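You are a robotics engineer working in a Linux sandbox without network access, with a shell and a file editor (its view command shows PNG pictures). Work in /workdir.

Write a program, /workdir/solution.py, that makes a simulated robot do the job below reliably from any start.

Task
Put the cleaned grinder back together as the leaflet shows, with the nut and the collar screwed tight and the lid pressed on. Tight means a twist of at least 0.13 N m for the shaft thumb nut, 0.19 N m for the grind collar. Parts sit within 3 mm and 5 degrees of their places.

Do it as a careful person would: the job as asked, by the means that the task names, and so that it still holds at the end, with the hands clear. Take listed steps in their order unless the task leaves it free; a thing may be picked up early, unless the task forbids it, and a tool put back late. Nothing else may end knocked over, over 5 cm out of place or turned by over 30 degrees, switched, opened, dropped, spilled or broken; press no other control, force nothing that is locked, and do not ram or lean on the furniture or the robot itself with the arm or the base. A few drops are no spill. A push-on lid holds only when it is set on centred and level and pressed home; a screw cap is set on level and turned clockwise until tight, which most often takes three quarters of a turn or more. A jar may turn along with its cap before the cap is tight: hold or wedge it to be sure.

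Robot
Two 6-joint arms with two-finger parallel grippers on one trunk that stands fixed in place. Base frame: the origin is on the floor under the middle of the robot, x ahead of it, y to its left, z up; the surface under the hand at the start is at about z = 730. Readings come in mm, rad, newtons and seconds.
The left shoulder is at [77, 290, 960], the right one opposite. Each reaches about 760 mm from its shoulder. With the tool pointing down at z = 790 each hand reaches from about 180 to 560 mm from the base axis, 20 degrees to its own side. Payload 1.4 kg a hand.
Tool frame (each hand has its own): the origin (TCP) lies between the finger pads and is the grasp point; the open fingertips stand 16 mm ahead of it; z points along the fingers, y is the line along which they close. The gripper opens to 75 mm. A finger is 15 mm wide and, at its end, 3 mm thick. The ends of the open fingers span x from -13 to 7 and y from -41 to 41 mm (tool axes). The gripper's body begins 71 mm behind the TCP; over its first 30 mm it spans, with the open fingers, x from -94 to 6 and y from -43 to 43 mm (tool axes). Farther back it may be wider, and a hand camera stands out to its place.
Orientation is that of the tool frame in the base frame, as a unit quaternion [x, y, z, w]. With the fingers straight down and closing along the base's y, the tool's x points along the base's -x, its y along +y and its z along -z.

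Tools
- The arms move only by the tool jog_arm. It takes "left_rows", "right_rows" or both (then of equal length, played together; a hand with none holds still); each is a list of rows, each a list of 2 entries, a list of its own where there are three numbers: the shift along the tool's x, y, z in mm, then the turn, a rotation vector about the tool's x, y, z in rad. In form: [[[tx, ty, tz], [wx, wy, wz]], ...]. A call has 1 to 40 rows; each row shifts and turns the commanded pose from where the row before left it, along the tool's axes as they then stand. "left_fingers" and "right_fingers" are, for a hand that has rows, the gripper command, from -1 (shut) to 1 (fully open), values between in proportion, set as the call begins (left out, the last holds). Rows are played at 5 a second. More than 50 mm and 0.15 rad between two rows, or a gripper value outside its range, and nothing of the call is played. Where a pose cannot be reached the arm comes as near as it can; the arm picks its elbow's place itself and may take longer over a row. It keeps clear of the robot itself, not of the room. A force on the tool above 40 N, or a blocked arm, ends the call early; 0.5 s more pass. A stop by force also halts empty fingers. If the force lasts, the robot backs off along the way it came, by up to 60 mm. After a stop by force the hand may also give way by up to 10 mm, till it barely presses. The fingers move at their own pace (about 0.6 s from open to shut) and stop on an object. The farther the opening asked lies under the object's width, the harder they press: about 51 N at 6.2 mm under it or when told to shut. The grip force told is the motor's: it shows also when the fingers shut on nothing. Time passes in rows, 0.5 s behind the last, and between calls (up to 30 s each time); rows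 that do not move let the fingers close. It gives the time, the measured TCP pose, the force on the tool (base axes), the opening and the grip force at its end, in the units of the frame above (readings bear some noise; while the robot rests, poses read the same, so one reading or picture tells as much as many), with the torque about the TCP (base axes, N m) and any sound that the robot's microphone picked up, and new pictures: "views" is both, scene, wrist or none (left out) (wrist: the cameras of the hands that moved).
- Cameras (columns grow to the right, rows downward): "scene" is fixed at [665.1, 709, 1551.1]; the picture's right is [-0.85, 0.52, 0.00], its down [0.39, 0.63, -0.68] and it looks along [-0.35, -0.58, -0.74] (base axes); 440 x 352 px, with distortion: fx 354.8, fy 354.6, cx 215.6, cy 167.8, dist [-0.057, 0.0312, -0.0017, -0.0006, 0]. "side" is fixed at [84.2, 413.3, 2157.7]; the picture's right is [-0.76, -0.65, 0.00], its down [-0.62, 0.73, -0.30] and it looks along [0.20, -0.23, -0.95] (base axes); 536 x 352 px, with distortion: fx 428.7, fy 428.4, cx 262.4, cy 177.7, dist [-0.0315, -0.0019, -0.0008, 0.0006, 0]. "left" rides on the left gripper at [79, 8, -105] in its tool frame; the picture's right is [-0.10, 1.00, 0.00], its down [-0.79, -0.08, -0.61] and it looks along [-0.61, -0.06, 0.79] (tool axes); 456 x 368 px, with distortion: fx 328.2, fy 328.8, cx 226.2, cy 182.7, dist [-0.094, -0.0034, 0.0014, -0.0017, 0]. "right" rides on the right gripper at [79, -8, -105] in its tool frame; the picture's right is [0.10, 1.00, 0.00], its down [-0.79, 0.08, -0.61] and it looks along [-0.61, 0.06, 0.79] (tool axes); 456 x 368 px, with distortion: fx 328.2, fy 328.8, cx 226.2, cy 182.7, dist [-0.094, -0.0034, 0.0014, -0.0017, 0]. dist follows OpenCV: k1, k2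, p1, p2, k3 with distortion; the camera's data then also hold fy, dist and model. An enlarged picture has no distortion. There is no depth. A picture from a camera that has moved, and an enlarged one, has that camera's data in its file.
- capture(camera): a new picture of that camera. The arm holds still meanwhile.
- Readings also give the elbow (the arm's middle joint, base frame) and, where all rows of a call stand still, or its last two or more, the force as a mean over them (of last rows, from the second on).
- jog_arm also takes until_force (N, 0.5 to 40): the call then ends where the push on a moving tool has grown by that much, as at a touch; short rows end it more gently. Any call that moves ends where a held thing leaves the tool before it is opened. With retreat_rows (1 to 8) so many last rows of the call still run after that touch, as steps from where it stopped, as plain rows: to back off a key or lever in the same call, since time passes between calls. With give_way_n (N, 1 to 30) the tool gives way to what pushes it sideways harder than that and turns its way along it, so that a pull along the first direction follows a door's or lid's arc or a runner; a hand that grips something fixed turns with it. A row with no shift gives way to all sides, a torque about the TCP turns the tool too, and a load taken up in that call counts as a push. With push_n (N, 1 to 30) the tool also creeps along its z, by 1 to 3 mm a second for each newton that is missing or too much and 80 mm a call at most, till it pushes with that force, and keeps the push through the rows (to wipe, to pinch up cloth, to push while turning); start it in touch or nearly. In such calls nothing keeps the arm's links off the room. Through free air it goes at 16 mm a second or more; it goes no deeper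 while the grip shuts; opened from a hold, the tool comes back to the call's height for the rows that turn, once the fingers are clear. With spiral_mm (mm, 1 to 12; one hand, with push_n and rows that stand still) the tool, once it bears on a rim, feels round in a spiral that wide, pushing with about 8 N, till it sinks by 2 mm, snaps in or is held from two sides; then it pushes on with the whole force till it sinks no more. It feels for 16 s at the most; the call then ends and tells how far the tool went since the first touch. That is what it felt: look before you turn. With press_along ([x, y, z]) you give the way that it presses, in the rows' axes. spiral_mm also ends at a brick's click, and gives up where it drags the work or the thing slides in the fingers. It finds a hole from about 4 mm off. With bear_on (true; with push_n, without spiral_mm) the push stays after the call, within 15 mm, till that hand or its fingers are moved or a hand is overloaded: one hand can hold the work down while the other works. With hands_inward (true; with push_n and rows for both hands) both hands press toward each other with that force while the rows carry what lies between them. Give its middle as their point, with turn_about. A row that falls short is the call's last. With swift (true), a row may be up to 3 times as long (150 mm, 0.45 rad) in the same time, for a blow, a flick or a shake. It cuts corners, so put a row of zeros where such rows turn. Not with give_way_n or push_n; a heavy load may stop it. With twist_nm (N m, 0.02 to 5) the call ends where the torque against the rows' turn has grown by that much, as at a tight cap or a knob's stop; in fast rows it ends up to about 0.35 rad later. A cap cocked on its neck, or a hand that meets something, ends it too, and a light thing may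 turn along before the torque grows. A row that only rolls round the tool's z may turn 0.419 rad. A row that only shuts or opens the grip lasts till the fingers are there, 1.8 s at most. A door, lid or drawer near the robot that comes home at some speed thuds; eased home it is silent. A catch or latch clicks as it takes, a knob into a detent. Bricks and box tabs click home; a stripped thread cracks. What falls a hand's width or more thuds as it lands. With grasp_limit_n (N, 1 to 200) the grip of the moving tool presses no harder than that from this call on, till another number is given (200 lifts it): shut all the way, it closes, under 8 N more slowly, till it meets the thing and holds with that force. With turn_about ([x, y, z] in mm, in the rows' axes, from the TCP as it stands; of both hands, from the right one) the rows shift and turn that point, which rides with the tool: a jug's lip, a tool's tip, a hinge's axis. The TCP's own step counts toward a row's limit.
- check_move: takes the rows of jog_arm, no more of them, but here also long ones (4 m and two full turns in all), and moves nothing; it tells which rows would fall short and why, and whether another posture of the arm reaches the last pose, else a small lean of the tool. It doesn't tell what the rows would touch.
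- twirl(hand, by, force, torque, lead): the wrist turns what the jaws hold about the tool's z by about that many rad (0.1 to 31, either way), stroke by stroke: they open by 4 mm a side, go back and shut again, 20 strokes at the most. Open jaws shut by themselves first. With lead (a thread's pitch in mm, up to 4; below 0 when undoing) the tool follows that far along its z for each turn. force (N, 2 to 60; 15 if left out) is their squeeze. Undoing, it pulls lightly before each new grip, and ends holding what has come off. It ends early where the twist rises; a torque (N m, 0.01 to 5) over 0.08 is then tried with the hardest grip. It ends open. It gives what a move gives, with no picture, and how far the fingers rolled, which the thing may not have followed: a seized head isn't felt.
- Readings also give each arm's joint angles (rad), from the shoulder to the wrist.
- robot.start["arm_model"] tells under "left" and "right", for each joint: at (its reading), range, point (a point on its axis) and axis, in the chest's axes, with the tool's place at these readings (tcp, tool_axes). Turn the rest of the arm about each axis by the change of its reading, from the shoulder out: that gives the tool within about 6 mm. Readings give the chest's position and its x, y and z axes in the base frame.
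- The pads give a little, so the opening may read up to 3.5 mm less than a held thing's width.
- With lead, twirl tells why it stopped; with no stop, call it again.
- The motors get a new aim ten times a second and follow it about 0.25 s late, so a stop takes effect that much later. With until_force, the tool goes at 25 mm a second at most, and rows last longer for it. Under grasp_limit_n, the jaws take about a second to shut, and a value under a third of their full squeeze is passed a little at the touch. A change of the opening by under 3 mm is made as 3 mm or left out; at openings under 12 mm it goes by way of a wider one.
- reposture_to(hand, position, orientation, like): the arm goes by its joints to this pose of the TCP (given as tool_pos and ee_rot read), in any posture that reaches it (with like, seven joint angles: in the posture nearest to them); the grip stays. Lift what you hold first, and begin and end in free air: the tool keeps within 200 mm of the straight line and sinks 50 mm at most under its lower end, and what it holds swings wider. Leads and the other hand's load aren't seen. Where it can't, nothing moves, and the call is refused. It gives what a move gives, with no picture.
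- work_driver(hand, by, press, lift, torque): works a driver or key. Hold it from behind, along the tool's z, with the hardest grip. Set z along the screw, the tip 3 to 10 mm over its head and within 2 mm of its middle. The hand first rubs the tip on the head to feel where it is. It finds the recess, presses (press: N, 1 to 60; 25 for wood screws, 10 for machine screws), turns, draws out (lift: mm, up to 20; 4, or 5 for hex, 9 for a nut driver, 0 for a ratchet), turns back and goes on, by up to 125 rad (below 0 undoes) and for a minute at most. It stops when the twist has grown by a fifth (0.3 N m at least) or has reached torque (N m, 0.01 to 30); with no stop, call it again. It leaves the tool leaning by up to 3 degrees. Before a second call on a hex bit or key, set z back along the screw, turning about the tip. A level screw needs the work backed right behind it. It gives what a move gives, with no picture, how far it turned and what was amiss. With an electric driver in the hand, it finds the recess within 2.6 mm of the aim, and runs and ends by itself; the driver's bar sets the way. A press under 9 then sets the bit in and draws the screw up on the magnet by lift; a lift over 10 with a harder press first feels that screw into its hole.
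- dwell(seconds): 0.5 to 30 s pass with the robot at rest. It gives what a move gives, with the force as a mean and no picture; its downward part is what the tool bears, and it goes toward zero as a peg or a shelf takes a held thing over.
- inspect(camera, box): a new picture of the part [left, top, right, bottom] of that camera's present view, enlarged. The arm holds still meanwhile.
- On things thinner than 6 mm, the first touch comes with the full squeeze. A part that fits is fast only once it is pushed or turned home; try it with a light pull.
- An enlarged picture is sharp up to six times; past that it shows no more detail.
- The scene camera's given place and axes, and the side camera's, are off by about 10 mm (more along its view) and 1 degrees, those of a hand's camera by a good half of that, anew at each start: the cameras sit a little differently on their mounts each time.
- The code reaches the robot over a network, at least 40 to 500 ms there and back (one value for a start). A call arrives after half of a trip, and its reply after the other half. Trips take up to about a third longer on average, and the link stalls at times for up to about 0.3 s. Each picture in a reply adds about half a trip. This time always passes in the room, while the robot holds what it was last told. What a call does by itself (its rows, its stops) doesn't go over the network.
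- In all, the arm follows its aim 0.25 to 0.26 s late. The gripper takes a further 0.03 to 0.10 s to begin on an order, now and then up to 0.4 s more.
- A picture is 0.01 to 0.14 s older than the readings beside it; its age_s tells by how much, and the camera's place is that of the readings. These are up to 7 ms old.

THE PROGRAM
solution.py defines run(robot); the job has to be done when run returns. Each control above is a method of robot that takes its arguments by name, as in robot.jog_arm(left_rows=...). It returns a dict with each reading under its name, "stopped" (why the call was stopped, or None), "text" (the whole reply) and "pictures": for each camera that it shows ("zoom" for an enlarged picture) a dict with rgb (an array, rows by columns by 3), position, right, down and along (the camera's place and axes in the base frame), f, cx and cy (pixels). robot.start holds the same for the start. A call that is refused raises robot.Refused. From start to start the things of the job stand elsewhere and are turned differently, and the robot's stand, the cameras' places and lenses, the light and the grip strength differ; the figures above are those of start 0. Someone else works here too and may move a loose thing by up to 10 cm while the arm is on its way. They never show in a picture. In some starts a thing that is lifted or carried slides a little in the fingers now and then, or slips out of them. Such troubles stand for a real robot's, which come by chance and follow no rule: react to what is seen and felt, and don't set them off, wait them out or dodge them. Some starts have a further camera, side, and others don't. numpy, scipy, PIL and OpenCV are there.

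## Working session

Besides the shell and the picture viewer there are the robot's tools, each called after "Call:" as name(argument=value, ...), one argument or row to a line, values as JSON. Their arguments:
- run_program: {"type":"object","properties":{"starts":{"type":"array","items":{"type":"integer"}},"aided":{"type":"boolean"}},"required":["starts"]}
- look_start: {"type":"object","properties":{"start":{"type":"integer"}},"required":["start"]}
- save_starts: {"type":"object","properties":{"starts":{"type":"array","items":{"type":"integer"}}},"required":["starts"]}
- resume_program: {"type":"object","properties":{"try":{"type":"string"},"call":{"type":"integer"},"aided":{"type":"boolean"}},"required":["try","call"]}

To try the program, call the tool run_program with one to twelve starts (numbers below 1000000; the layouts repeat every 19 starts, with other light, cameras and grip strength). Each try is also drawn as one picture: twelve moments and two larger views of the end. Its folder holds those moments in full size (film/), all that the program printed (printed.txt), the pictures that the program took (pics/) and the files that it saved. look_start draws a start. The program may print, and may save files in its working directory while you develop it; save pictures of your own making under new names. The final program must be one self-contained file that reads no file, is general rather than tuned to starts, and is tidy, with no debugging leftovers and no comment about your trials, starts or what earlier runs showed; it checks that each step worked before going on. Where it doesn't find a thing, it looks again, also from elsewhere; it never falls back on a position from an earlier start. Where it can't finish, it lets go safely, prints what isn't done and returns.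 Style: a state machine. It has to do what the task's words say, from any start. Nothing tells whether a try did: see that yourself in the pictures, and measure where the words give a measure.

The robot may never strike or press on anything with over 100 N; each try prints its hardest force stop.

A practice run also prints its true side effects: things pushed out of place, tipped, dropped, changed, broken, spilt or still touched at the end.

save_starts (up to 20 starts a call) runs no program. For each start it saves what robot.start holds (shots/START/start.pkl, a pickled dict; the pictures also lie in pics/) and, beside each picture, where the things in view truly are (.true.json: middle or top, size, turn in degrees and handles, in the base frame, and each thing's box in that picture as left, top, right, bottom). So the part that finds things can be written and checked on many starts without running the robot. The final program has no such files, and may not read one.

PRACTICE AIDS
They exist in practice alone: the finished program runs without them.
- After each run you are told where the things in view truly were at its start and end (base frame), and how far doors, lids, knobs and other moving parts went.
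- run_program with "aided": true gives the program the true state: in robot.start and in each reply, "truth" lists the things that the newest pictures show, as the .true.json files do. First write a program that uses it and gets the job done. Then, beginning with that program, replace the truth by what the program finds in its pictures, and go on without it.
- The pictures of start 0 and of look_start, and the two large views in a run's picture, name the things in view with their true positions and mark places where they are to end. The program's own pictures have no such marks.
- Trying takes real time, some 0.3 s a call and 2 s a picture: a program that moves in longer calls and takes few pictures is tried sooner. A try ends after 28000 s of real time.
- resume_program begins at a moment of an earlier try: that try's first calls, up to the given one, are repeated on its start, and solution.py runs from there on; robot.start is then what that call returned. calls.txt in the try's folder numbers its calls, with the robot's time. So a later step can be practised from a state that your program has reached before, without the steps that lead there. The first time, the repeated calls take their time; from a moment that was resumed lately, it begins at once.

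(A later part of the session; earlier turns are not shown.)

```bash
cd /workdir && cat dev/dbg.py dev/e_common.py dev/e_job.py
```

```text
# ======== debugging hooks (not part of the final program)
import pickle, time, os, traceback
np.set_printoptions(precision=2, suppress=True, linewidth=200)
NAMES = {"body": "blue grinder body", "cup": "catch cup", "chute": "grinder chute", "sweeper": "brass sweeper", "cone": "cone burr", "spacer": "white spacer", "nut": "shaft thumb nut", "spring": "carrier spring", "carrier": "red burr carrier", "ring": "ring burr", "collar": "grind collar", "guard": "orange bean guard", "hopper": "blue hopper", "bellows": "rubber bellows", "lid": "walnut bellows lid"}
DBG = dict(n=0, truth=None, calls=0, t=0, log=[], t0=time.time(), text=False)
_print = print
def print(*a):
    with open('dbg.txt', 'a') as f: _print(*a, file=f)
def say(*a): print(*a); _print(*a)
class Spy:
    def __init__(s, r): s._r = r; s.start = r.start; s.Refused = r.Refused; DBG['truth'] = r.start.get('truth'); DBG['last'] = r.start
    def __getattr__(s, name):
        f = getattr(s._r, name)
        def call(**k):
            DBG['calls'] += 1
            o = f(**k); DBG['t'] = o.get('time', DBG['t']); DBG['last'] = o
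            if o.get('truth'): DBG['truth'] = o['truth']
            extra = [l for l in o['text'].split('\n') if l.strip() and not l.startswith(('left_', 'right_', 'chest', 'time', 'picture', 'truth', 'left joints allow', 'right joints allow'))]
            if name not in ('inspect', 'capture', 'check_move') and (extra and DBG['text'] or o.get('stopped') or any(w in o['text'] for w in ('sound', 'reach', 'thud', 'click', 'crack'))):
                print('   [%d %s]' % (DBG['calls'], name), ' | '.join(extra)[:400], 'STOP:%s' % o['stopped'] if o.get('stopped') else '')
            return o
        return call
def stamp(): return '[c%d t%.0f r%.0f]' % (DBG['calls'], DBG['t'], time.time() - DBG['t0'])
def truth_err(thing):
    if not DBG['truth'] or thing.kind not in NAMES: return ''
    ts = [t for t in DBG['truth'] if t['name'] == NAMES[thing.kind]]
    if not ts: return 'no truth'
    m = apply(thing.frame, (38.7, 0, 87)) if thing.kind == 'body' else thing.middle
    t = min(ts, key=lambda t: norm(m - t['centre']))
    return 'err %s tilt %.1f/%s' % (np.round(m - t['centre'], 1), angle_between(thing.frame[:3, 2], UP) / DEG, t.get('tilt'))
def jpg(v):
    if not hasattr(v, 'jpg'): v.jpg = cv2.imencode('.jpg', v.rgb, [1, 96])[1]
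    return v.jpg
def mark(view, shape, frame, covers, colour):
    if not hasattr(view, 'canvas'):
        view.canvas = cv2.resize(np.ascontiguousarray(view.rgb[..., ::-1]), None, fx=1.5, fy=1.5, interpolation=cv2.INTER_CUBIC); DBG['n'] += 1; view.n = DBG['n']; view.label = ''
    p, _ = view.edges(shape, frame, covers)
    for u in view.project(apply(frame, p)): cv2.circle(view.canvas, tuple(((u + 0.5) * 24 - 8).astype(int)), 12, colour, -1, cv2.LINE_AA, 4)
def flush(view, label):
    view.label += ' ' + label
    im = np.ascontiguousarray(view.canvas[::-1, ::-1] if getattr(view, 'flip', True) else view.canvas).copy(); cv2.putText(im, '%d%s' % (view.n, view.label), (3, 20), 0, 0.7, (0, 255, 255), 2)
    os.makedirs('dbg', exist_ok=True); cv2.imwrite('dbg/%03d.jpg' % view.n, im, [1, 90])
_fit = Bench.fit
def fit_dbg(self, view, camera, thing, shape=None, covers=None, **k):
    if hasattr(view, "hands") or thing.kind == "board": return _fit(self, view, camera, thing, shape, covers, **k)
    before = thing.frame; rel0 = inverse(camera.frame) @ before
    r = _fit(self, view, camera, thing, shape, covers, **k)
    view.frame = camera.frame
    mark(view, shape or thing.shape, thing.frame, self.covers(thing) if covers is None else covers, (0, 255, 0) if r else (0, 0, 255))
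    flush(view, '%s:%s' % (thing.kind, '%.2f' % r.score if r else 'X'))
    c = (shape or thing.shape).points.mean(axis=0) if thing.kind != 'body' else np.array([0, 0, 150.])
    d = apply(inverse(camera.frame) @ thing.frame, c) - apply(rel0, c)
    print('   pic%d %s %s %s moved(cam) %s %s' % (view.n, getattr(camera.holder, 'side', 'scene')[0], thing.kind, '%.2f/%d' % (r.score, r.count) if r else 'FAIL', np.round(d, 1), truth_err(thing)))
    DBG['log'].append(dict(n=view.n, kind=thing.kind, pic=dict(jpg=jpg(view), f=view.f, cx=view.middle[0], cy=view.middle[1], position=view.eye.copy(), right=view.frame[:3, 0], down=view.frame[:3, 1], along=view.frame[:3, 2]), frame=thing.frame, ok=bool(r), hands=[(a.gap, a.frame) for a in self.arms], things=[(t.kind, t.frame) for t in self.things], truth=DBG['truth']))
    return r
Bench.fit = fit_dbg
def shot(bench, arm, points=None, spare=10, label='shot'):
    v = bench.snap(arm, points, spare); mark(v, Shape(), np.eye(4), (), (0, 0, 0)); flush(v, label); print('   pic%d %s' % (v.n, label))
    DBG['log'].append(dict(n=v.n, kind=label, pic=dict(jpg=jpg(v), f=v.f, cx=v.middle[0], cy=v.middle[1], position=v.eye.copy(), right=v.frame[:3, 0], down=v.frame[:3, 1], along=v.frame[:3, 2]), hands=[(a.gap, a.frame) for a in bench.arms], things=[(t.kind, t.frame) for t in bench.things], truth=DBG['truth']))
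    return v
def save_log(): pickle.dump(DBG['log'], open('log.pkl', 'wb'))
def from_truth(bench, truth):
    out = {}
    for t in truth:
        kind = [k for k, n in NAMES.items() if n == t['name']]
        if not kind: continue
        kind = kind[0]; S = SHAPES[kind]; tl = 0.002 if t['tilt'] < 1 else 0.3
        if kind == 'body': F = shift(*t['centre']) @ spin(z=(t['yaw'] - 90) * DEG) @ shift(-38.7, 0, -87); sp = [5, 5, .3 if t['tilt'] < 1 else 5, tl / 3, tl / 3, 0.03]
        else:
            F = shift(*t['centre']) @ spin(z=t['yaw'] * DEG) @ shift(z=-(S.low[2] + S.high[2]) / 2); sp = [4, 4, .3 if t['tilt'] < 1 else 3, tl, tl, 0.5]
        th = bench.add(kind, F, sp); out.setdefault(kind, []).append(th)
        if kind == 'spacer' and abs(t['centre'][2] - 750) < 1: out['board'] = [bench.add('board', shift(t['centre'][0] + 20, t['centre'][1] - 375, 740), [3, 3, .1, .001, .001, .01])]
    return out
def traced(cls, name, show):
    f = getattr(cls, name)
    def g(self, *a, **k):
        t = time.process_time(); r = f(self, *a, **k); x = show(self, r, time.process_time() - t, *a, **k)
        if x is not None: print('   ' + name, x)
        return r
    setattr(cls, name, g)
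traced(Arm, 'glide', lambda s, r, t, goal, way, gain, **k: 'miss %s bias %s' % (goal[:3, 3] - s.frame[:3, 3], s.bias))
traced(Arm, 'advance', lambda s, r, t, goal, *a, **k: 'miss %s' % (goal[:3, 3] - s.frame[:3, 3]))
traced(Arm, 'wiggle', lambda s, r, t, goal, *a, **k: 'miss %s' % (goal[:3, 3] - s.frame[:3, 3]))
traced(Arm, 'settle', lambda s, r, t, goal, *a, **k: 'miss %s bias %s' % (goal[:3, 3] - s.frame[:3, 3], s.bias))
traced(Arm, 'grip', lambda s, r, t, *a, **k: '%s -> %.1f read-aim %s' % (a, s.gap, s.told[:3, 3] - s.aim[:3, 3]))
def once(x):
    if x != DBG.get('once'): DBG['once'] = x; return x
traced(Fitter, 'offset', lambda s, r, t, *a: once('%s tilt %.1f' % (r[0], r[1] / DEG)))
traced(Planner, 'plan_grasp', lambda s, g, t, part, F, *a: None if norm(F - part.frame) > 1e-6 else '%.1fs %s' % (t, g and (g.arm.side, round(float(g.cost), 2), float(g.width), float(g.opening), 'pitch %.0f/%.0f' % (angle_between((F @ g.local)[:3, 2], -UP) / DEG, angle_between(g.local[:3, 2], -UP) / DEG), 'pad %s' % apply(g.local, PAD))))
class Pk(pickle.Pickler):
    def persistent_id(s, o): return 'robot' if isinstance(o, Spy) else (('trunk' if o is SHAPES['trunk'] else 'hand') + '!') if isinstance(o, Shape) else o.__name__ if isinstance(o, type) and globals().get(o.__name__) is o else None
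def checkpoint(b, tag):
    with open('cp_%s.pkl' % tag, 'wb') as f: Pk(f).dump(b)
    say('CHECKPOINT', tag, 'call', DBG['calls'], stamp())
def restore(robot, path):
    class U(pickle.Unpickler):
        def persistent_load(s, p): return robot if p == 'robot' else SHAPES['trunk'] if p == 'trunk!' else hand_shape(0) if p == 'hand!' else globals()[p]
    return U(open(path, 'rb')).load()
traced(Fastener, 'lag', lambda s, r, t, arm: once('%.2f T %s gap %.1f' % (r / DEG, arm.torque, arm.gap)))
traced(Fastener, 'plan_strokes', lambda s, r, t, part: '%.1fs %s pitch %.0f range %.2f' % (t, r[0].side, angle_between(r[1][:3, 2], -UP) / DEG, r[2][0] - r[2][1]))
traced(Fastener, 'turn', lambda s, r, t, arm, part, local, angles, heights, *a, **k: '%s %s %s pad %s bias %s %s' % (np.array(angles), np.array(heights), a, apply(inverse(s.body.frame) @ arm.frame, PAD), arm.bias, truth_of(part.kind)))
def truth_of(kind): return [(t['centre'], t['yaw'], t['tilt']) for t in DBG['truth'] or [] if t['name'] == NAMES[kind]]
DBG['wrench'] = []
_read = Arm.read
def read_dbg(self, reply):
    _read(self, reply)
    if not self.adrift: DBG['wrench'].append((self.side, self.chain.solve(self.aim), self.q, reply[self.side + '_contact_force'], self.torque))
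Arm.read = read_dbg
def save_log(): pickle.dump(DBG['log'], open('log.pkl', 'wb')); pickle.dump(DBG['wrench'], open('wrench.pkl', 'wb'))

LIMIT = 600
class Timeout(BaseException): pass
def watchdog(seconds):
    import threading, signal, sys
    def hard():
        print('WATCHDOG hard exit'); sys.stdout.flush(); os._exit(3)
    t = threading.Timer(seconds + 60, hard); t.daemon = True; t.start()
    try:
        def h(*a): raise Timeout()
        signal.signal(signal.SIGALRM, h); signal.alarm(int(seconds))
    except ValueError: print('no alarm')
    return t
def run(robot):
    t = watchdog(LIMIT); robot = Spy(robot)
    try: work(robot)
    except (Exception, Timeout): print(traceback.format_exc()); say(traceback.format_exc().split('\n')[-2][:200])
    save_log(); say(stamp()); t.cancel()

LIMIT = 5400
STOP_AFTER = None; SAVE_SEARCH = False
traced(Finder, 'locate', lambda s, f, t, kind, *a: '%s %.2f shown %.1f at %s %.1fs' % (kind, f.merit, f.shown, f.place, t))
traced(Finder, 'peer', lambda s, v, t, place, *a: '%s %s %s' % (place, v and v.arm.side, stamp()))
traced(Fitter, 'misfit', lambda s, r, t, part: '%.2f true %s' % (r, true_rel(s, part.kind)))
traced(Fitter, 'confirm', lambda s, r, t, *a: '%s' % r)
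ALL = {}
_pan = Bench.panorama
def pan(self, arm):
    v = _pan(self, arm); DBG['pan'] = DBG.get('pan', 0) + 1; os.makedirs('pan', exist_ok=True)
    cv2.imwrite('pan/%02d.jpg' % DBG['pan'], v.rgb[::-1, ::-1, ::-1], [1, 92])
    return v
Bench.panorama = pan
def true_rel(b, kind):
    T = DBG['truth'] or []
    for t in T:
        if t['name'] == NAMES['body']: DBG['tb'] = t
    tb = DBG.get('tb')
    if not tb: return ''
    R = spin(z=(tb['yaw'] - 90) * DEG)[:3, :3] if tb['tilt'] < 1 else b.body.frame[:3, :3]; S = SHAPES[kind]
    return [(np.round((np.array(t['centre']) - tb['centre']) @ R + (38.7, 0, 87 - (S.low[2] + S.high[2]) / 2), 1).tolist(), t['tilt']) for t in T if t['name'] == NAMES[kind] and norm(np.subtract(t['centre'], tb['centre'])[:2]) < 90]
def dump(b, path):
    try:
        with open(path, 'wb') as h: Pk(h).dump(b)
    except Exception as e: print('DUMP FAILED', e)
def staged(name):
    f = getattr(Job, name)
    def g(self):
        print('== %s %s %s' % (name, self.part and self.part.kind, stamp()))
        if name == 'choose':
            dump(self, 'cp_%02d.pkl' % len(self.done))
            print('CHECKPOINT', len(self.done), 'call', DBG['calls'] + DBG.get('base', 0))
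            if STOP_AFTER is not None and len(self.done) >= STOP_AFTER: return None
        if name == 'search' and not self.part and SAVE_SEARCH:
            dump(self, 'search.pkl')
        if name in ('give_up', 'finish'): say(name, len(self.done), stamp())
        return f(self)
    setattr(Job, name, g)
for name in 'look_over search choose fetch lay_aside seat check tighten press_lid recover give_up finish'.split(): staged(name)
_meet = Job.meet
def meet(self, setback, state):
    say('! %s: %s %s' % (self.part and self.part.kind, str(setback)[:90], stamp())); print(''.join(traceback.format_tb(setback.__traceback__)[2:][-3:])[:700])
    DBG['sb'] = DBG.get('sb', 0) + 1
    if DBG['sb'] < 25:
        dump(self, 'sb_%02d.pkl' % DBG['sb'])
    print('SETBACK', DBG['sb'], 'call', DBG['calls'] + DBG.get('base', 0))
    return _meet(self, setback, state)
traced(Arm, 'objection', lambda s, r, t, path: '%s %s' % (s.side, r[:120]) if r else None)
traced(Bench, 'go', lambda s, r, t, arm, *a: '%s %s %.1fs' % (arm.side, r, t) if t > 3 or not r else None)
Job.meet = meet
def work(robot): Job(robot).run()
```

```bash
cd /workdir && cat src/f_arm.py src/g_room.py src/h_bench.py
```

```text
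# ---------------------------------------------------------------- the arms

class Setback(Exception):
    """A step did not work out; the state machine decides what to do next."""


def probes(shape):
    """Points on a shape's edges, as balls without size."""
    points = shape.points[::max(1, len(shape.points) // 150)]
    return np.c_[points, np.zeros(len(points))]


def moved(frame, balls):
    return np.c_[apply(frame, balls[:, :3]), balls[:, 3]]


class Arm:
    """One arm: where its hand truly is, and how it is moved.

    `q` are the joint angles as read.  The errors between them and the true pose are the stand's
    shift and turn, an offset for each joint, the sag of four joints, and a drift for the rest.
    """

    DRIFT = np.array([0.8, 0.8, 0.8, 0.002, 0.002, 0.002])
    ERRORS = np.r_[8, 8, 5, 0.015, 0.015, 0.01, 0.002, 0.01, 0.01, 0.05, 0.05, 0.05, 5e-4, 5e-4, 0.005, 0.006, DRIFT]
    SAG = (0.0006, 0.0003, 0.006, 0.015)
    STIFFNESS = np.array([80, 80, 80, 10, 10, 10])
    MASSES = np.array([1.47, 0.98, 0.47, 0.4, 0.7])
    LAG = np.array([2, 4, 5, 3, 3, 3]) * 1e-3
    WIND_UP = np.array([24, 48, 36, 36, 36, 36]) * 1e-3
    GIRTH = [45] * 10 + [55, 48]
    RUN_UP = 22.0

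    def __init__(self, robot, side, belief):
        self.robot, self.side, self.belief = robot, side, belief
        self.chain = Chain(robot.start["arm_model"][side], np.round(robot.start["chest position"]))
        self.span = belief.add(np.r_[np.zeros(12), self.SAG, np.zeros(6)], self.ERRORS)
        self.told = self.aim = self.told_in(robot.start)
        self.adrift, self.play, self.played = True, 0.0, 0
        self.bias = self.sway = np.zeros(3)
        self.load, self.width, self.squash, self.errand, self.spoilt = None, 0.0, 1.0, None, []
        self.read(robot.start)
        belief.constrain(self.jacobian()[:3], apply(inverse(self.frame), self.told[:3, 3]), [5] * 3)
        outward = np.sign(self.chain.base[1])
        self.home = hand_down(self.chain.base * (1, 1, 0) + (300, 130 * outward, 1000), 0.4 * outward, 15 * DEG)
        self.lens = robot.start["pictures"][side]
        mount = inverse(self.told) @ camera_frame(self.lens)
        self.camera = Thing(belief, "camera", mount, (3.6, 3.6, 7.7, 0.007, 0.007, 0.007), self)
        self.fingers = Thing(belief, "fingers", np.eye(4), (0.1, 0.1, 0.1, 0.002, 0.002, 0.002), self)

    def told_in(self, reply):
        return pose(Rotation.from_quat(reply[f"{self.side}_ee_rot"]).as_matrix(), reply[f"{self.side}_tool_pos"])

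    def read(self, reply):
        self.angles = reply[f"{self.side}_joint angles"]
        self.gap = float(reply[f"{self.side}_finger_gap"])
        self.force = np.array(reply[f"{self.side}_contact_force"])
        self.note(self.told_in(reply))

    def note(self, told):
        distance, angle = gap_between(self.told, told)
        if distance + 250 * angle > 0.3:
            self.belief.fade(slice(self.span.stop - 6, self.span.stop),
                             math.exp(-(distance + 250 * angle + 2) / 120), self.DRIFT)
        self.told = told
        self.q, aimed = self.chain.solve(told), self.chain.solve(self.aim)
        if self.q is None:
            self.q = np.array(self.angles)[Chain.JOINTS]
        if aimed is not None and not self.adrift:
            self.play = -0.002 * np.clip((aimed[0] - self.q[0]) / 0.003, -1, 1)

    # The error model

    def weights(self, q):
        """Torques of gravity on the four joints that sag."""
        points, axes, tool = self.chain.links(q)
        wrist = apply(tool, self.chain.wrist)
        centres = np.array([(points[1] + points[2]) / 2, 0.55 * points[2] + 0.45 * points[3],
                            (points[3] + wrist) / 2, wrist, apply(tool, (-44, 0, -100))])
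        arms = [self.MASSES[j - 1:] @ (centres[j - 1:] - points[j]) for j in range(1, 5)]
        return (np.cross(arms, -9.81e-3 * UP) * axes[1:5]).sum(axis=1)

    def bend(self, q):
        errors = self.belief.mean[self.span]
        return errors[6:12] + np.r_[self.play, errors[12:16] * self.weights(q), 0]

    def ends(self):
        """The errors before and behind the joints, as poses."""
        errors, base = self.belief.mean[self.span], self.chain.base
        return shift(*base) @ twist(errors[:6]) @ shift(*-base), twist(errors[16:])

    def frame_at(self, q):
        stand, drift = self.ends()
        return stand @ self.chain.forward(q + self.bend(q)) @ drift

    @property
    def frame(self):
        return self.frame_at(self.q)

    def joints_for(self, frame):
        """The readings at which the hand truly has this pose; None out of reach."""
        stand, drift = self.ends()
        true = self.chain.solve(inverse(stand) @ frame @ inverse(drift))
        return None if true is None else true - self.bend(true - self.belief.mean[self.span][6:12])

    def strain(self, frames, pitch, least=0.05):
        """How awkward each of a stack of poses is for a hand that should lean by `pitch`; infinite if it is impossible."""
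        stand, drift = self.ends()
        q = self.chain.solve_all(inverse(stand) @ frames @ inverse(drift)) - self.belief.mean[self.span][6:12]
        slack, (back, side, along) = self.chain.slack(q), frames[:, 2, :3].T
        lean = np.arctan2(-back, -along)
        costs = (0.35 * np.abs(q[:, 5]) + 0.4 * np.abs(q[:, 4] - math.pi / 2) + 5 * np.maximum(0, 0.2 - slack)
                 + 2 * np.abs(side) + 1.15 * np.abs(lean - pitch) + 2 * np.maximum(0, np.abs(lean) - 0.6))
        for failed in self.spoilt:
            turned_by = 3 - (frames[:, :3, :3] * failed[:3, :3]).sum(axis=(1, 2))
            costs += 1.2 * np.exp(-8 * turned_by) * (np.linalg.norm(frames[:, :3, 3] - failed[:3, 3], axis=1) < 100)
        return np.where((slack > least) & (along < -0.34) & (np.abs(side) < 0.55), costs, np.inf)

    def jacobian(self):
        points, axes, tool = self.chain.links(self.q + self.bend(self.q))
        joints = adjoint(inverse(tool)) @ np.c_[np.cross(points, axes), axes].T
        result = np.zeros((6, len(self.belief.mean)))
        result[:, self.span] = np.c_[adjoint(inverse(tool) @ shift(*self.chain.base)), joints,
                                     joints[:, 1:5] * self.weights(self.q), np.eye(6)]
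        return result

    def balls(self, q, gap=None, frame=None):
        """The arm as balls (x, y, z, radius): coarse and as read, or, given a gap, with the true hand in detail."""
        points, _, tool = self.chain.links(q)
        frame = tool if gap is None else frame
        links = np.vstack([np.linspace(points[1], points[2], 6), np.linspace(points[2], points[3], 6)[1:], points[4]])
        hand = COARSE_HAND if gap is None else hand_balls(round(gap))
        return np.vstack([np.c_[links, self.GIRTH], moved(frame, hand)])

    def load_balls(self):
        return moved(self.load.local, probes(self.load.shape)) if self.load else None

    # Moving

    def rows(self, aims):
        """Rows of jog_arm through these commanded poses, and the pose after each."""
        rows, poses = [], [self.aim]
        for aim in aims:
            start = poses[-1]
            distance, angle = gap_between(start, aim)
            count = max(1, math.ceil(distance / 48), math.ceil(angle / 0.145))
            for k in range(count):
                poses.append(between(start, aim, (k + 1) / count))
                step = untwist(inverse(poses[-2]) @ poses[-1])
                rows.append([step[:3].tolist(), step[3:].tolist()])
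        return rows, poses[1:]

    def jog(self, aims, gap=None, **options):
        """Play commanded poses.  Returns the last reply; `adrift` tells that the aim is no longer known."""
        rows, poses = self.rows(aims)
        self.played += len(rows)
        if gap is not None:
            options[f"{self.side}_fingers"] = float(np.clip(gap / 37.5 - 1, -1, 1))
        for i in range(0, len(rows), 40):
            reply = self.robot.jog_arm(**{f"{self.side}_rows": rows[i:i + 40]}, **options)
            cut_short = bool(reply["stopped"]) or "out of reach" in reply["text"]
            self.aim = poses[:i + 40][-1]
            self.adrift = self.adrift or cut_short or "push_n" in options
            self.read(reply)
            if cut_short or "push_n" in options:
                self.aim = self.told
                break
        return reply

    def follow(self, path, gap=None, **options):
        """Play joint angles; a move that is cut short is a setback."""
        reply = self.jog([self.chain.forward(q) for q in path], gap, **options)
        if reply["stopped"] or "out of reach" in reply["text"]:
            raise Setback(f"the {self.side} arm was stopped: {reply['stopped'] or 'out of reach'}")

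    def paced(self, path):
        """A closely spaced path thinned to rows as long as allowed, slowing toward both ends."""
        path = np.vstack([self.q, path])
        poses = [self.chain.forward(q) for q in path]
        lengths = np.cumsum([0] + [max(np.divide(gap_between(a, b), (46, 0.14))) for a, b in zip(poses, poses[1:])])
        marks = np.cumsum(np.r_[0.5, np.ones(math.ceil(lengths[-1] + 0.1) - 1), 0.4, 0.15, 0])
        return np.array([np.interp(marks * lengths[-1] / marks[-1], lengths, joint) for joint in path.T]).T

    def objection(self, path):
        """Why the robot would not go through these joint angles; empty if it would."""
        poses = [self.aim] + [self.chain.forward(q) for q in path[::math.ceil(len(path) / 40)]]
        steps = [untwist(inverse(a) @ b) for a, b in zip(poses, poses[1:])]
        try:
            reply = self.robot.check_move(**{f"{self.side}_rows": [[s[:3].tolist(), s[3:].tolist()] for s in steps]})
        except self.robot.Refused:
            return ""
        return reply.get(f"{self.side} hand would fall short") or ""

    def regain(self):
        """In free air: make sure of the commanded pose, which is lost at a stop and creeps over many rows."""
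        if self.adrift or self.played > 150:
            self.aim = self.told if self.adrift else self.aim
            try:
                self.read(self.robot.reposture_to(
                    hand=self.side, position=self.aim[:3, 3].tolist(), like=list(self.angles),
                    orientation=Rotation.from_matrix(self.aim[:3, :3]).as_quat().tolist()))
                self.adrift, self.played = False, 0
            except self.robot.Refused:
                pass

    def grip(self, gap, force=200):
        self.jog([self.aim], gap, grasp_limit_n=force)

    def line(self, goal, way, heights):
        """Joint angles for poses that lie back from a goal by these heights."""
        path = [self.joints_for(shift(*(np.asarray(way) * height)) @ goal) for height in heights]
        if min(self.chain.slack(q) for q in path) < 0:
            raise Setback(f"the {self.side} arm cannot reach there")

    def glide(self, goal, way, gain, **options):
        """Come in to a pose against the direction `way`, with each joint turning one way so that its lag repeats.

        What the hand misses by is made up for in the next glide.
        """
        shares = np.array([0.5, 1, 1, 0.7, 0.4, 0.15, 0, 0, 0])
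        path = self.line(shift(*self.bias) @ goal, way, self.RUN_UP * np.array([0.7, 1, 1, 0.85, 0.7, 0.5, 0.3, 0.12, 0]))
        signs = np.where(path[-1] - path[1] > -2e-3, 1, -1)
        extra = signs * np.maximum(self.WIND_UP - signs * (path[-1] - path[1]), 0)
        self.follow(path - shares[:, None] * extra + signs * self.LAG, **options)
        self.bias = np.clip(self.bias + gain * np.clip(goal[:3, 3] - self.frame[:3, 3], -4, 4), -6, 6)

    def advance(self, goal, step=3.0, **options):
        """Go straight on to a pose near by, keeping the lag that the joints have."""
        count = math.ceil(gap_between(self.frame, goal)[0] / step)
        offset = goal[:3, 3] - self.frame[:3, 3]
        path = self.line(self.frame, offset, np.arange(count + 1) / count)
        self.follow(path[1:] - path[0] + self.chain.solve(self.aim), **options)

    def settle(self, goal, gaps, within):
        """Bring an empty hand to a pose near by.  Going from one gap to the other shakes the joints free of friction."""
        for _ in range(4):
            aim = shift(*self.bias) @ goal
            count = math.ceil(gap_between(self.frame, aim)[0] / 8 + 0.01)
            self.follow(self.line(aim, self.frame[:3, 3] - aim[:3, 3], np.arange(count)[::-1] / count), gaps[0])
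            self.grip(gaps[1])
            miss = goal[:3, 3] - self.frame[:3, 3]
            if norm(miss @ goal[:3, :3] * (1, 0.5, 1)) < within:
                break
            self.bias = np.clip(self.bias + 0.5 * miss, -5, 5)
            within *= 1.15

    def line_up(self, goal, way, height, within, look=lambda: None, **options):
        """Come to rest at a height over goal(), at most `within` to its side, with the joints ready to go on."""
        looked = None
        for gain in (0.8, 0.5, 0.4, 0.4):
            self.glide(shift(*(height * way)) @ goal(), way, gain, **options)
            if looked is None or gap_between(looked, self.frame)[0] > 3:
                looked = self.frame
                look()
            if norm(np.cross(goal()[:3, 3] - self.frame[:3, 3], way)) < within:
                break
            within *= 1.25

    def slide(self, offset, step=10.0, gap=None, **options):
        """Move straight by an offset in the base frame."""
        count = math.ceil(norm(offset) / step)
        path = self.line(self.frame, offset, np.arange(1, count + 1) / count)
        self.follow(path + self.LAG * np.clip((path[-1] - self.q) / 0.01, -1, 1), gap, **options)

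    def wiggle(self, goal, reach, force):
        """Press with a force at a pose while circling ever wider, till the hand sinks or truly strays by `reach`.

        What the hand ends aside by is made up for in the next wiggle.
        """
        lean, start, way = self.lean(PAD, force), self.frame[:3, 3], unit(force)

        def circle(radii):
            angles = heading(self.frame[:3, 3] - start) + 0.9 * np.arange(len(radii))
            self.follow([self.line(shift(*self.sway) @ goal, (math.cos(a), math.sin(a), 0), [r])[0] + lean
                         for a, r in zip(angles, radii)])

        for radius in (2.5, 3.7, 4.8, 6, 7):
            circle([radius] * 9)
            gone = self.frame[:3, 3] - start
            if gone @ way > 1.5 or norm(np.cross(gone, way)) > reach:
                break
        circle(np.linspace(radius, 0, 10))
        self.sway = np.clip(self.sway + 0.7 * np.cross(np.cross(way, goal[:3, 3] - self.frame[:3, 3]), way), -4, 4)

    def lean(self, point, force):
        """How far the joints are told to go on so that a point of the hand presses with a force."""
        points, axes, _ = self.chain.links(self.q)
        torques = (np.cross(apply(self.told, point) - points, force) * axes).sum(axis=1) / 1000
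        return torques * (1 / self.STIFFNESS + np.r_[0, self.SAG, 0])


# ---------------------------------------------------------------- keeping clear
< truncated lines 296-345 >
...lf.clearance(q, gap, load)) for q in (start, goal)]

        def steps(a, b):
            return np.linspace(a, b, 2 + int(np.abs((b - a) * (30, 30, 25, 17, 14, 10)).max()))[1:]

        def free(q):
            place = chain.forward(q)[:3, 3]
            need = min([self.MARGIN] + [room + 0.15 * norm(place - end) for end, room in ends]) - 1.5
            return chain.slack(q) > 0 and self.clearance(q, gap, load) >= need

        def raised(q, by):
            if not by:
                return q
            tool = chain.forward(q)
            inward = unit(np.r_[(chain.base - tool[:3, 3])[:2], 0])
            tries = [chain.solve(shift(*(by * (UP + k * inward))) @ tool) for k in (0, 0.4, 0.8)]
            return next((q for q in tries if chain.slack(q) > 0.02), q - by / 450 * np.array([0, 1, 0, 0, 0, 0]))

        def eased(q):
            tries = [chain.solve(shift(*apply(spin(z=k * TURN / 12), (20, 0, 12))) @ chain.forward(q)) for k in range(12)]
            return max([q] + [q for q in tries if chain.slack(q) > 0.02], key=lambda q: self.clearance(q, gap, load, 40))

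        first, last = eased(start), eased(goal)
        rises = sorted(itertools.product((0, 40, 90, 150, 220, 290), repeat=2), key=sum)
        ways = itertools.chain(
            (way for a, b in rises for way in ([raised(start, a), raised(goal, b)], [first, raised(first, a), raised(last, b), last])),
            ([first, raised(first, a), raised((start + goal) / 2, 150) + RANDOM.normal(0, 0.3, 6), raised(last, b), last]
             for a, b in RANDOM.choice((0, 40, 90, 150), (80, 2))))
        tested = {}
        for way in ways:
            legs = [(a, b) for a, b in zip([start, *way], [*way, goal]) if a is not b]
            for a, b in legs:
                key = a.tobytes() + b.tobytes()
                if key not in tested:
                    tested[key] = all(free(q) for q in RANDOM.permutation(steps(a, b)))
                if not tested[key]:
                    break
            else:
                yield np.vstack([steps(a, b) for a, b in legs])


# ---------------------------------------------------------------- the bench: looking and travelling

class Bench:
    """Both arms, the things on the table, and what the hand cameras tell about them.

    While things are missing, the arms stay above them: `unknown` is how far they may rise over the board.
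    """

    SHARPEST = 6.5

    def __init__(self, robot):
        self.robot, self.belief = robot, Belief()
        self.arms = [Arm(robot, side, self.belief) for side in ("left", "right")]
        self.things, self.unknown = [], 0
        for arm in self.arms:
            self.calibrate(arm, robot.start["pictures"][arm.side])

    def other(self, arm):
        return self.arms[1 - self.arms.index(arm)]

    def add(self, kind, frame, spread):
        self.things.append(Thing(self.belief, kind, frame, spread))
        return self.things[-1]

    def room(self, arm, skip=(), also=(), alone=False):
        other = self.other(arm)
        placed = [(thing.shape, thing.frame) for thing in self.things if thing is not arm.load and thing not in skip]
        if self.unknown:
            placed.append((SHAPES["unseen"], shift(z=BOARD + self.unknown)))
        return Room(arm, placed + list(also), None if alone else other.balls(other.q))

    def go(self, arm, frame, gap=None):
        """Bring the hand to a pose through free air.  Tells whether there was a way."""
        arm.regain()
        goal, room = arm.joints_for(frame), self.room(arm)
        if arm.chain.slack(goal) < 0:
            raise Setback(f"the {arm.side} arm cannot reach there")
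        for path in itertools.islice(room.routes(goal, max(gap or 0, arm.gap), arm.load_balls()), 0, 24, 3):
            path = arm.paced(path)
            if min(room.from_robot(q) for q in path) > 32 or not arm.objection(path):
                arm.bias = arm.sway = np.zeros(3)
                arm.follow(path, gap)
                return True
        return False

    def park(self, arm):
        return gap_between(arm.frame, arm.home)[0] > 30 and self.go(arm, arm.home)

    def travel(self, arm, frame, gap=None):
        """Bring the hand to a pose; the other arm makes way if it has to."""
        goal, arm.errand = arm.joints_for(frame), frame
        if goal is not None and self.room(arm).from_robot(goal) < min(30, self.room(arm, alone=True).from_robot(goal)):
            self.park(self.other(arm))
        if not (self.go(arm, frame, gap) or self.park(self.other(arm)) and self.go(arm, frame, gap)):
            raise Setback(f"no clear way for the {arm.side} arm")

    def leave(self, arm, way, length):
        """Move a hand out from among things: in a direction, or drawn back as well where room or reach are short."""
        room, balls, choices = self.room(arm), hand_balls(round(arm.gap)), []
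        for k, back in enumerate((0, 0.7, 2, 10)):
            offset = length * unit(way - back * arm.frame[:3, 2])
            frames = [shift(*(share * offset)) @ arm.frame for share in np.linspace(0, 1, 12)]
            if arm.chain.slack(arm.joints_for(frames[-1])) > 0:
                spaces = room.spaces(frames, balls, 0.1)
                choices.append((max(spaces[0] - spaces.min() - 1, 0), k, offset))
        if choices:
            arm.slide(min(choices)[2])

    # Pictures

    def snap(self, arm, points=None, spare=0.0):
        """A picture from a hand, enlarged so that it just holds these points with some millimetres to spare."""
        lens = arm.lens
        size, middle = np.array(lens["rgb"].shape[1::-1]), np.array([lens["cx"], lens["cy"]])
        box = np.r_[0, 0, size]
        if points is not None:
            local = apply(inverse(arm.camera.frame), points)
            depth = max(float(np.median(local[:, 2])), 50.0)
            flat = np.clip(local[:, :2] / np.maximum(local[:, 2:], 20), -0.8, 0.8)
            uv = middle + lens["f"] * flat * (1 + lens["dist"][0] * (flat ** 2).sum(axis=1, keepdims=True))
            low, high = uv.min(axis=0) - spare * lens["f"] / depth, uv.max(axis=0) + spare * lens["f"] / depth
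            low, high = np.clip(low, 0, size), np.clip(high, 0, size)
            half = size / 2 * min(1, max(((high - low) / size).max(), lens["f"] / depth / self.SHARPEST, 1 / 6))
            centre = np.clip((low + high) / 2, half, size - half)
            box = np.r_[centre - half, centre + half]
        picture = self.robot.inspect(camera=arm.side, box=np.round(box).astype(int).tolist())["pictures"]["zoom"]
        arm.note(camera_frame(picture) @ inverse(arm.camera.anchor))
        return View(picture, arm.camera.frame)

    def panorama(self, arm):
        """All that a hand's camera sees, twice as sharp: four enlarged pictures put together."""
        lens = arm.lens
        size = np.array(lens["rgb"].shape[1::-1])
        whole = dict(f=2 * lens["f"], cx=2 * lens["cx"], cy=2 * lens["cy"], rgb=np.zeros((*2 * size[::-1], 3), np.uint8))
        for corner in itertools.product((0, 0.48), repeat=2):
            box = np.r_[size * corner, size * np.add(corner, 0.52)]
            tile = self.robot.inspect(camera=arm.side, box=np.round(box).astype(int).tolist())["pictures"]["zoom"]
            scale = whole["f"] / tile["f"]
            warp = np.array([(scale, 0, whole["cx"] - scale * tile["cx"]), (0, scale, whole["cy"] - scale * tile["cy"])])
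            layer = cv2.warpAffine(np.maximum(tile["rgb"], 1), warp, tuple(2 * size), None, cv2.INTER_CUBIC,
                                   cv2.BORDER_REPLICATE)
            inside = cv2.warpAffine(np.ones(size[::-1], np.uint8), warp, tuple(2 * size), None, cv2.INTER_NEAREST) > 0
            shared = inside & (whole["rgb"][..., 1] > 40)
            gain = np.median(whole["rgb"][shared] / np.maximum(layer[shared], 1), axis=0) if shared.sum() > 500 else 1
            whole["rgb"][inside] = np.clip(layer[inside] * gain, 0, 255)
        arm.note(camera_frame(tile) @ inverse(arm.camera.anchor))
        return View({**tile, **whole}, arm.camera.frame)

    def covers(self, but=None, hands=None):
        """What may hide a thing, as (shape, pose, margin)."""
        things = [(thing.shape, thing.frame, 0.3) for thing in self.things if thing is not but and thing.kind != "board"]
        hands = [(hand_shape(round(arm.gap)), arm.frame, 0.8) for arm in (self.arms if hands is None else hands)]
        return things + hands + [STAND]

    def looks(self, view, camera, thing, covers):
        """The shape that a thing shows.  A grip draws the rubber bellows in; the hand's own camera tells how far."""
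        arm = thing.holder
        if thing.kind != "bellows" or arm not in self.arms:
            return thing.shape
        pads = inverse(thing.local) @ shift(*PAD)
        if camera is arm.camera:
            arm.squash = max(np.arange(0.6, 1.01, 0.02), key=lambda share: refine(
                view, Squashed(thing.shape, pads, share), thing.frame, [1.5] * 3 + [0.04] * 3, None, covers, (8, 4, 2, 1.1)).score)
        return Squashed(thing.shape, pads, arm.squash)

    def fit(self, view, camera, thing, shape=None, covers=None, sketch=None):
        """Find a thing near where it is expected and take that in; a sketch of its outline may lead the way.

        Returns the fit; False if it is not found, None if it does not show from there.
        A spring's outline is trusted less, as each coil looks like the next.
        """
        view.frame, coiled = camera.frame, thing.kind == "spring"
        covers = self.covers(thing) if covers is None else covers
        shape, frame = shape or self.looks(view, camera, thing, covers), thing.frame
        points = view.edges(shape, frame, covers)[0]
        if len(points) < 12:
            return None
        centre, size = points.mean(axis=0), 2 * norm(points.std(axis=0))
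        ray = centre - apply(inverse(frame), view.eye)
        noise = variance([0.1] * 3 + [0.001 + 0.25 / size] * 3, centre)
        noise[:3, :3] += np.outer(ray, ray) * (0.003 if thing.kind in ("body", "fingers") else 0.004 + 0.2 / size) ** 2
        frame, cov = thing.apparent(ray), self.belief.doubt(thing, camera, ray) + noise
        there = adjoint(shift(*-centre))[:3]
        there, along = there @ cov @ there.T, unit(ray)
        across = np.eye(3) - np.outer(along, along)
        reach, depth = 3 * math.sqrt(np.linalg.eigvalsh(across @ there @ across)[-1]), math.sqrt(along @ there @ along)
        depths = (0, -1.3 * depth, 1.3 * depth) if depth * size * view.scale(frame[:3, 3]) ** 2 > 4 * view.f else (0,)
        guesses = [frame @ shift(*(along * d)) @ turn for d in depths
                   for turn in variants(shape, cov, centre * (0, 0, 1) if shape.period < TURN else centre)]
        starts, stiffness = [frame], np.linalg.inv(cov)
        if sketch:
            starts += [refine(sketch, shape, frame, stiffness, frame, covers, (first, 14, 8, 4, 2.5)).frame for first in (20, 45)]
        elif reach * view.scale(apply(frame, centre)) > 4 or len(guesses) > 1:
            guesses = [guesses[i] for i in RANDOM.permutation(len(guesses))[:150]]
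            starts += search(view, shape, guesses, reach, covers, keep=3 + len(guesses) // 15)
        fits = [refine(view, shape, start, stiffness, frame, covers) for start in starts]
        misses = [untwist(inverse(frame) @ fit.frame) for fit in fits]
        merits = [fit.score - (0.012 if coiled else 0.004) * miss @ stiffness @ miss for fit, miss in zip(fits, misses)]
        best = fits[int(np.argmax(merits))]
        if max(merits) < max(0.38 if coiled else 0.45, 0.16 + 2 / math.sqrt(best.count + 1)):
            return False
        self.belief.observe(thing, camera, ray, inverse(view.frame) @ best.frame, best.info, noise * (9 if coiled else 1))
        return best

    def calibrate(self, arm, picture):
        """Learn where the camera sits from the fingers that it sees."""
        return self.fit(View(picture), arm.camera, arm.fingers, hand_shape(round(arm.gap, 1)), ())

    def sight(self, arm, things, points=None, spare=6.0):
        """Look at things, and tell for each whether it was found."""
        if points is None:
            points = np.vstack([apply(thing.frame, thing.shape.points) for thing in things])
        spread = max(math.sqrt(np.diag(self.belief.doubt(thing, arm.camera))[:3].max()) for thing in things)
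        view = self.snap(arm, points, spare + 2.5 * spread)
        return [self.fit(view, arm.camera, thing) for thing in things]

    def showing(self, points, eye, but=None, hands=()):
        """The share of these points that no thing and none of these hands hides from a place."""
        return 1 - hidden_by(self.covers(but, hands), points, eye).mean()

    def in_sight(self, arm, thing):
        """Whether enough of a thing should show to a hand's camera."""
        points = apply(thing.frame, probes(thing.shape)[::3, :3])
        local = apply(inverse(arm.camera.frame), points)
        inside = (np.abs(local[:, :2]) < local[:, 2:] * (0.66, 0.53)).all(axis=1)
        return inside.mean() > 0.5 and inside.mean() * self.showing(points[inside], arm.camera.frame[:3, 3], thing, self.arms) > 0.35

    def viewpoint(self, arm, point, distances, merit, pitches=(15, 0, 30, 42, -15), apart=24):
        """The best clear pose with the camera on a point, a little below the fingertips; merit(eye) is 0 to 1."""
        room, radial = self.room(arm), heading(point - arm.chain.base)
        choices = sorted((0.12 * i + 0.04 * k + 0.1 * abs(yaw), distance, pitch, radial + yaw)
                         for i, distance in enumerate(distances) for k, pitch in enumerate(pitches)
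                         for yaw in np.arange(-90, 91, 15) * DEG)
        best, most = None, -0.3
        for cost, distance, pitch, yaw in choices:
            if 1 - cost <= most:
                break
            frame = hand_down(point, yaw, pitch * DEG) @ shift(*-apply(arm.camera.local, distance * unit((0, -0.2, 1))))
            if room.at(frame, arm.gap, arm.load_balls(), 25) >= 24 and room.from_robot(arm.joints_for(frame)) > apart:
                worth = merit(apply(frame, arm.camera.local[:3, 3]))
                if worth > 0.2 and worth - cost > most:
                    best, most = frame, worth - cost
        return best

    def face(self, arm, thing):
        """Bring a hand's camera where a thing shows well, from another side than now.  Tells whether it got there."""
        points, side = apply(thing.frame, probes(thing.shape)[::4, :3]), arm.camera.frame[:3, 3] - thing.middle
        frame = self.viewpoint(arm, thing.middle, (190, 250, 330), lambda eye: min(1, 1.5 * self.showing(points, eye, thing))
                               * min(1, 0.5 + 1.5 * angle_between(eye - thing.middle, side)))
        if frame is None:
            return False
        try:
            self.travel(arm, frame, 75)
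        except Setback:
            return False
        return True
```

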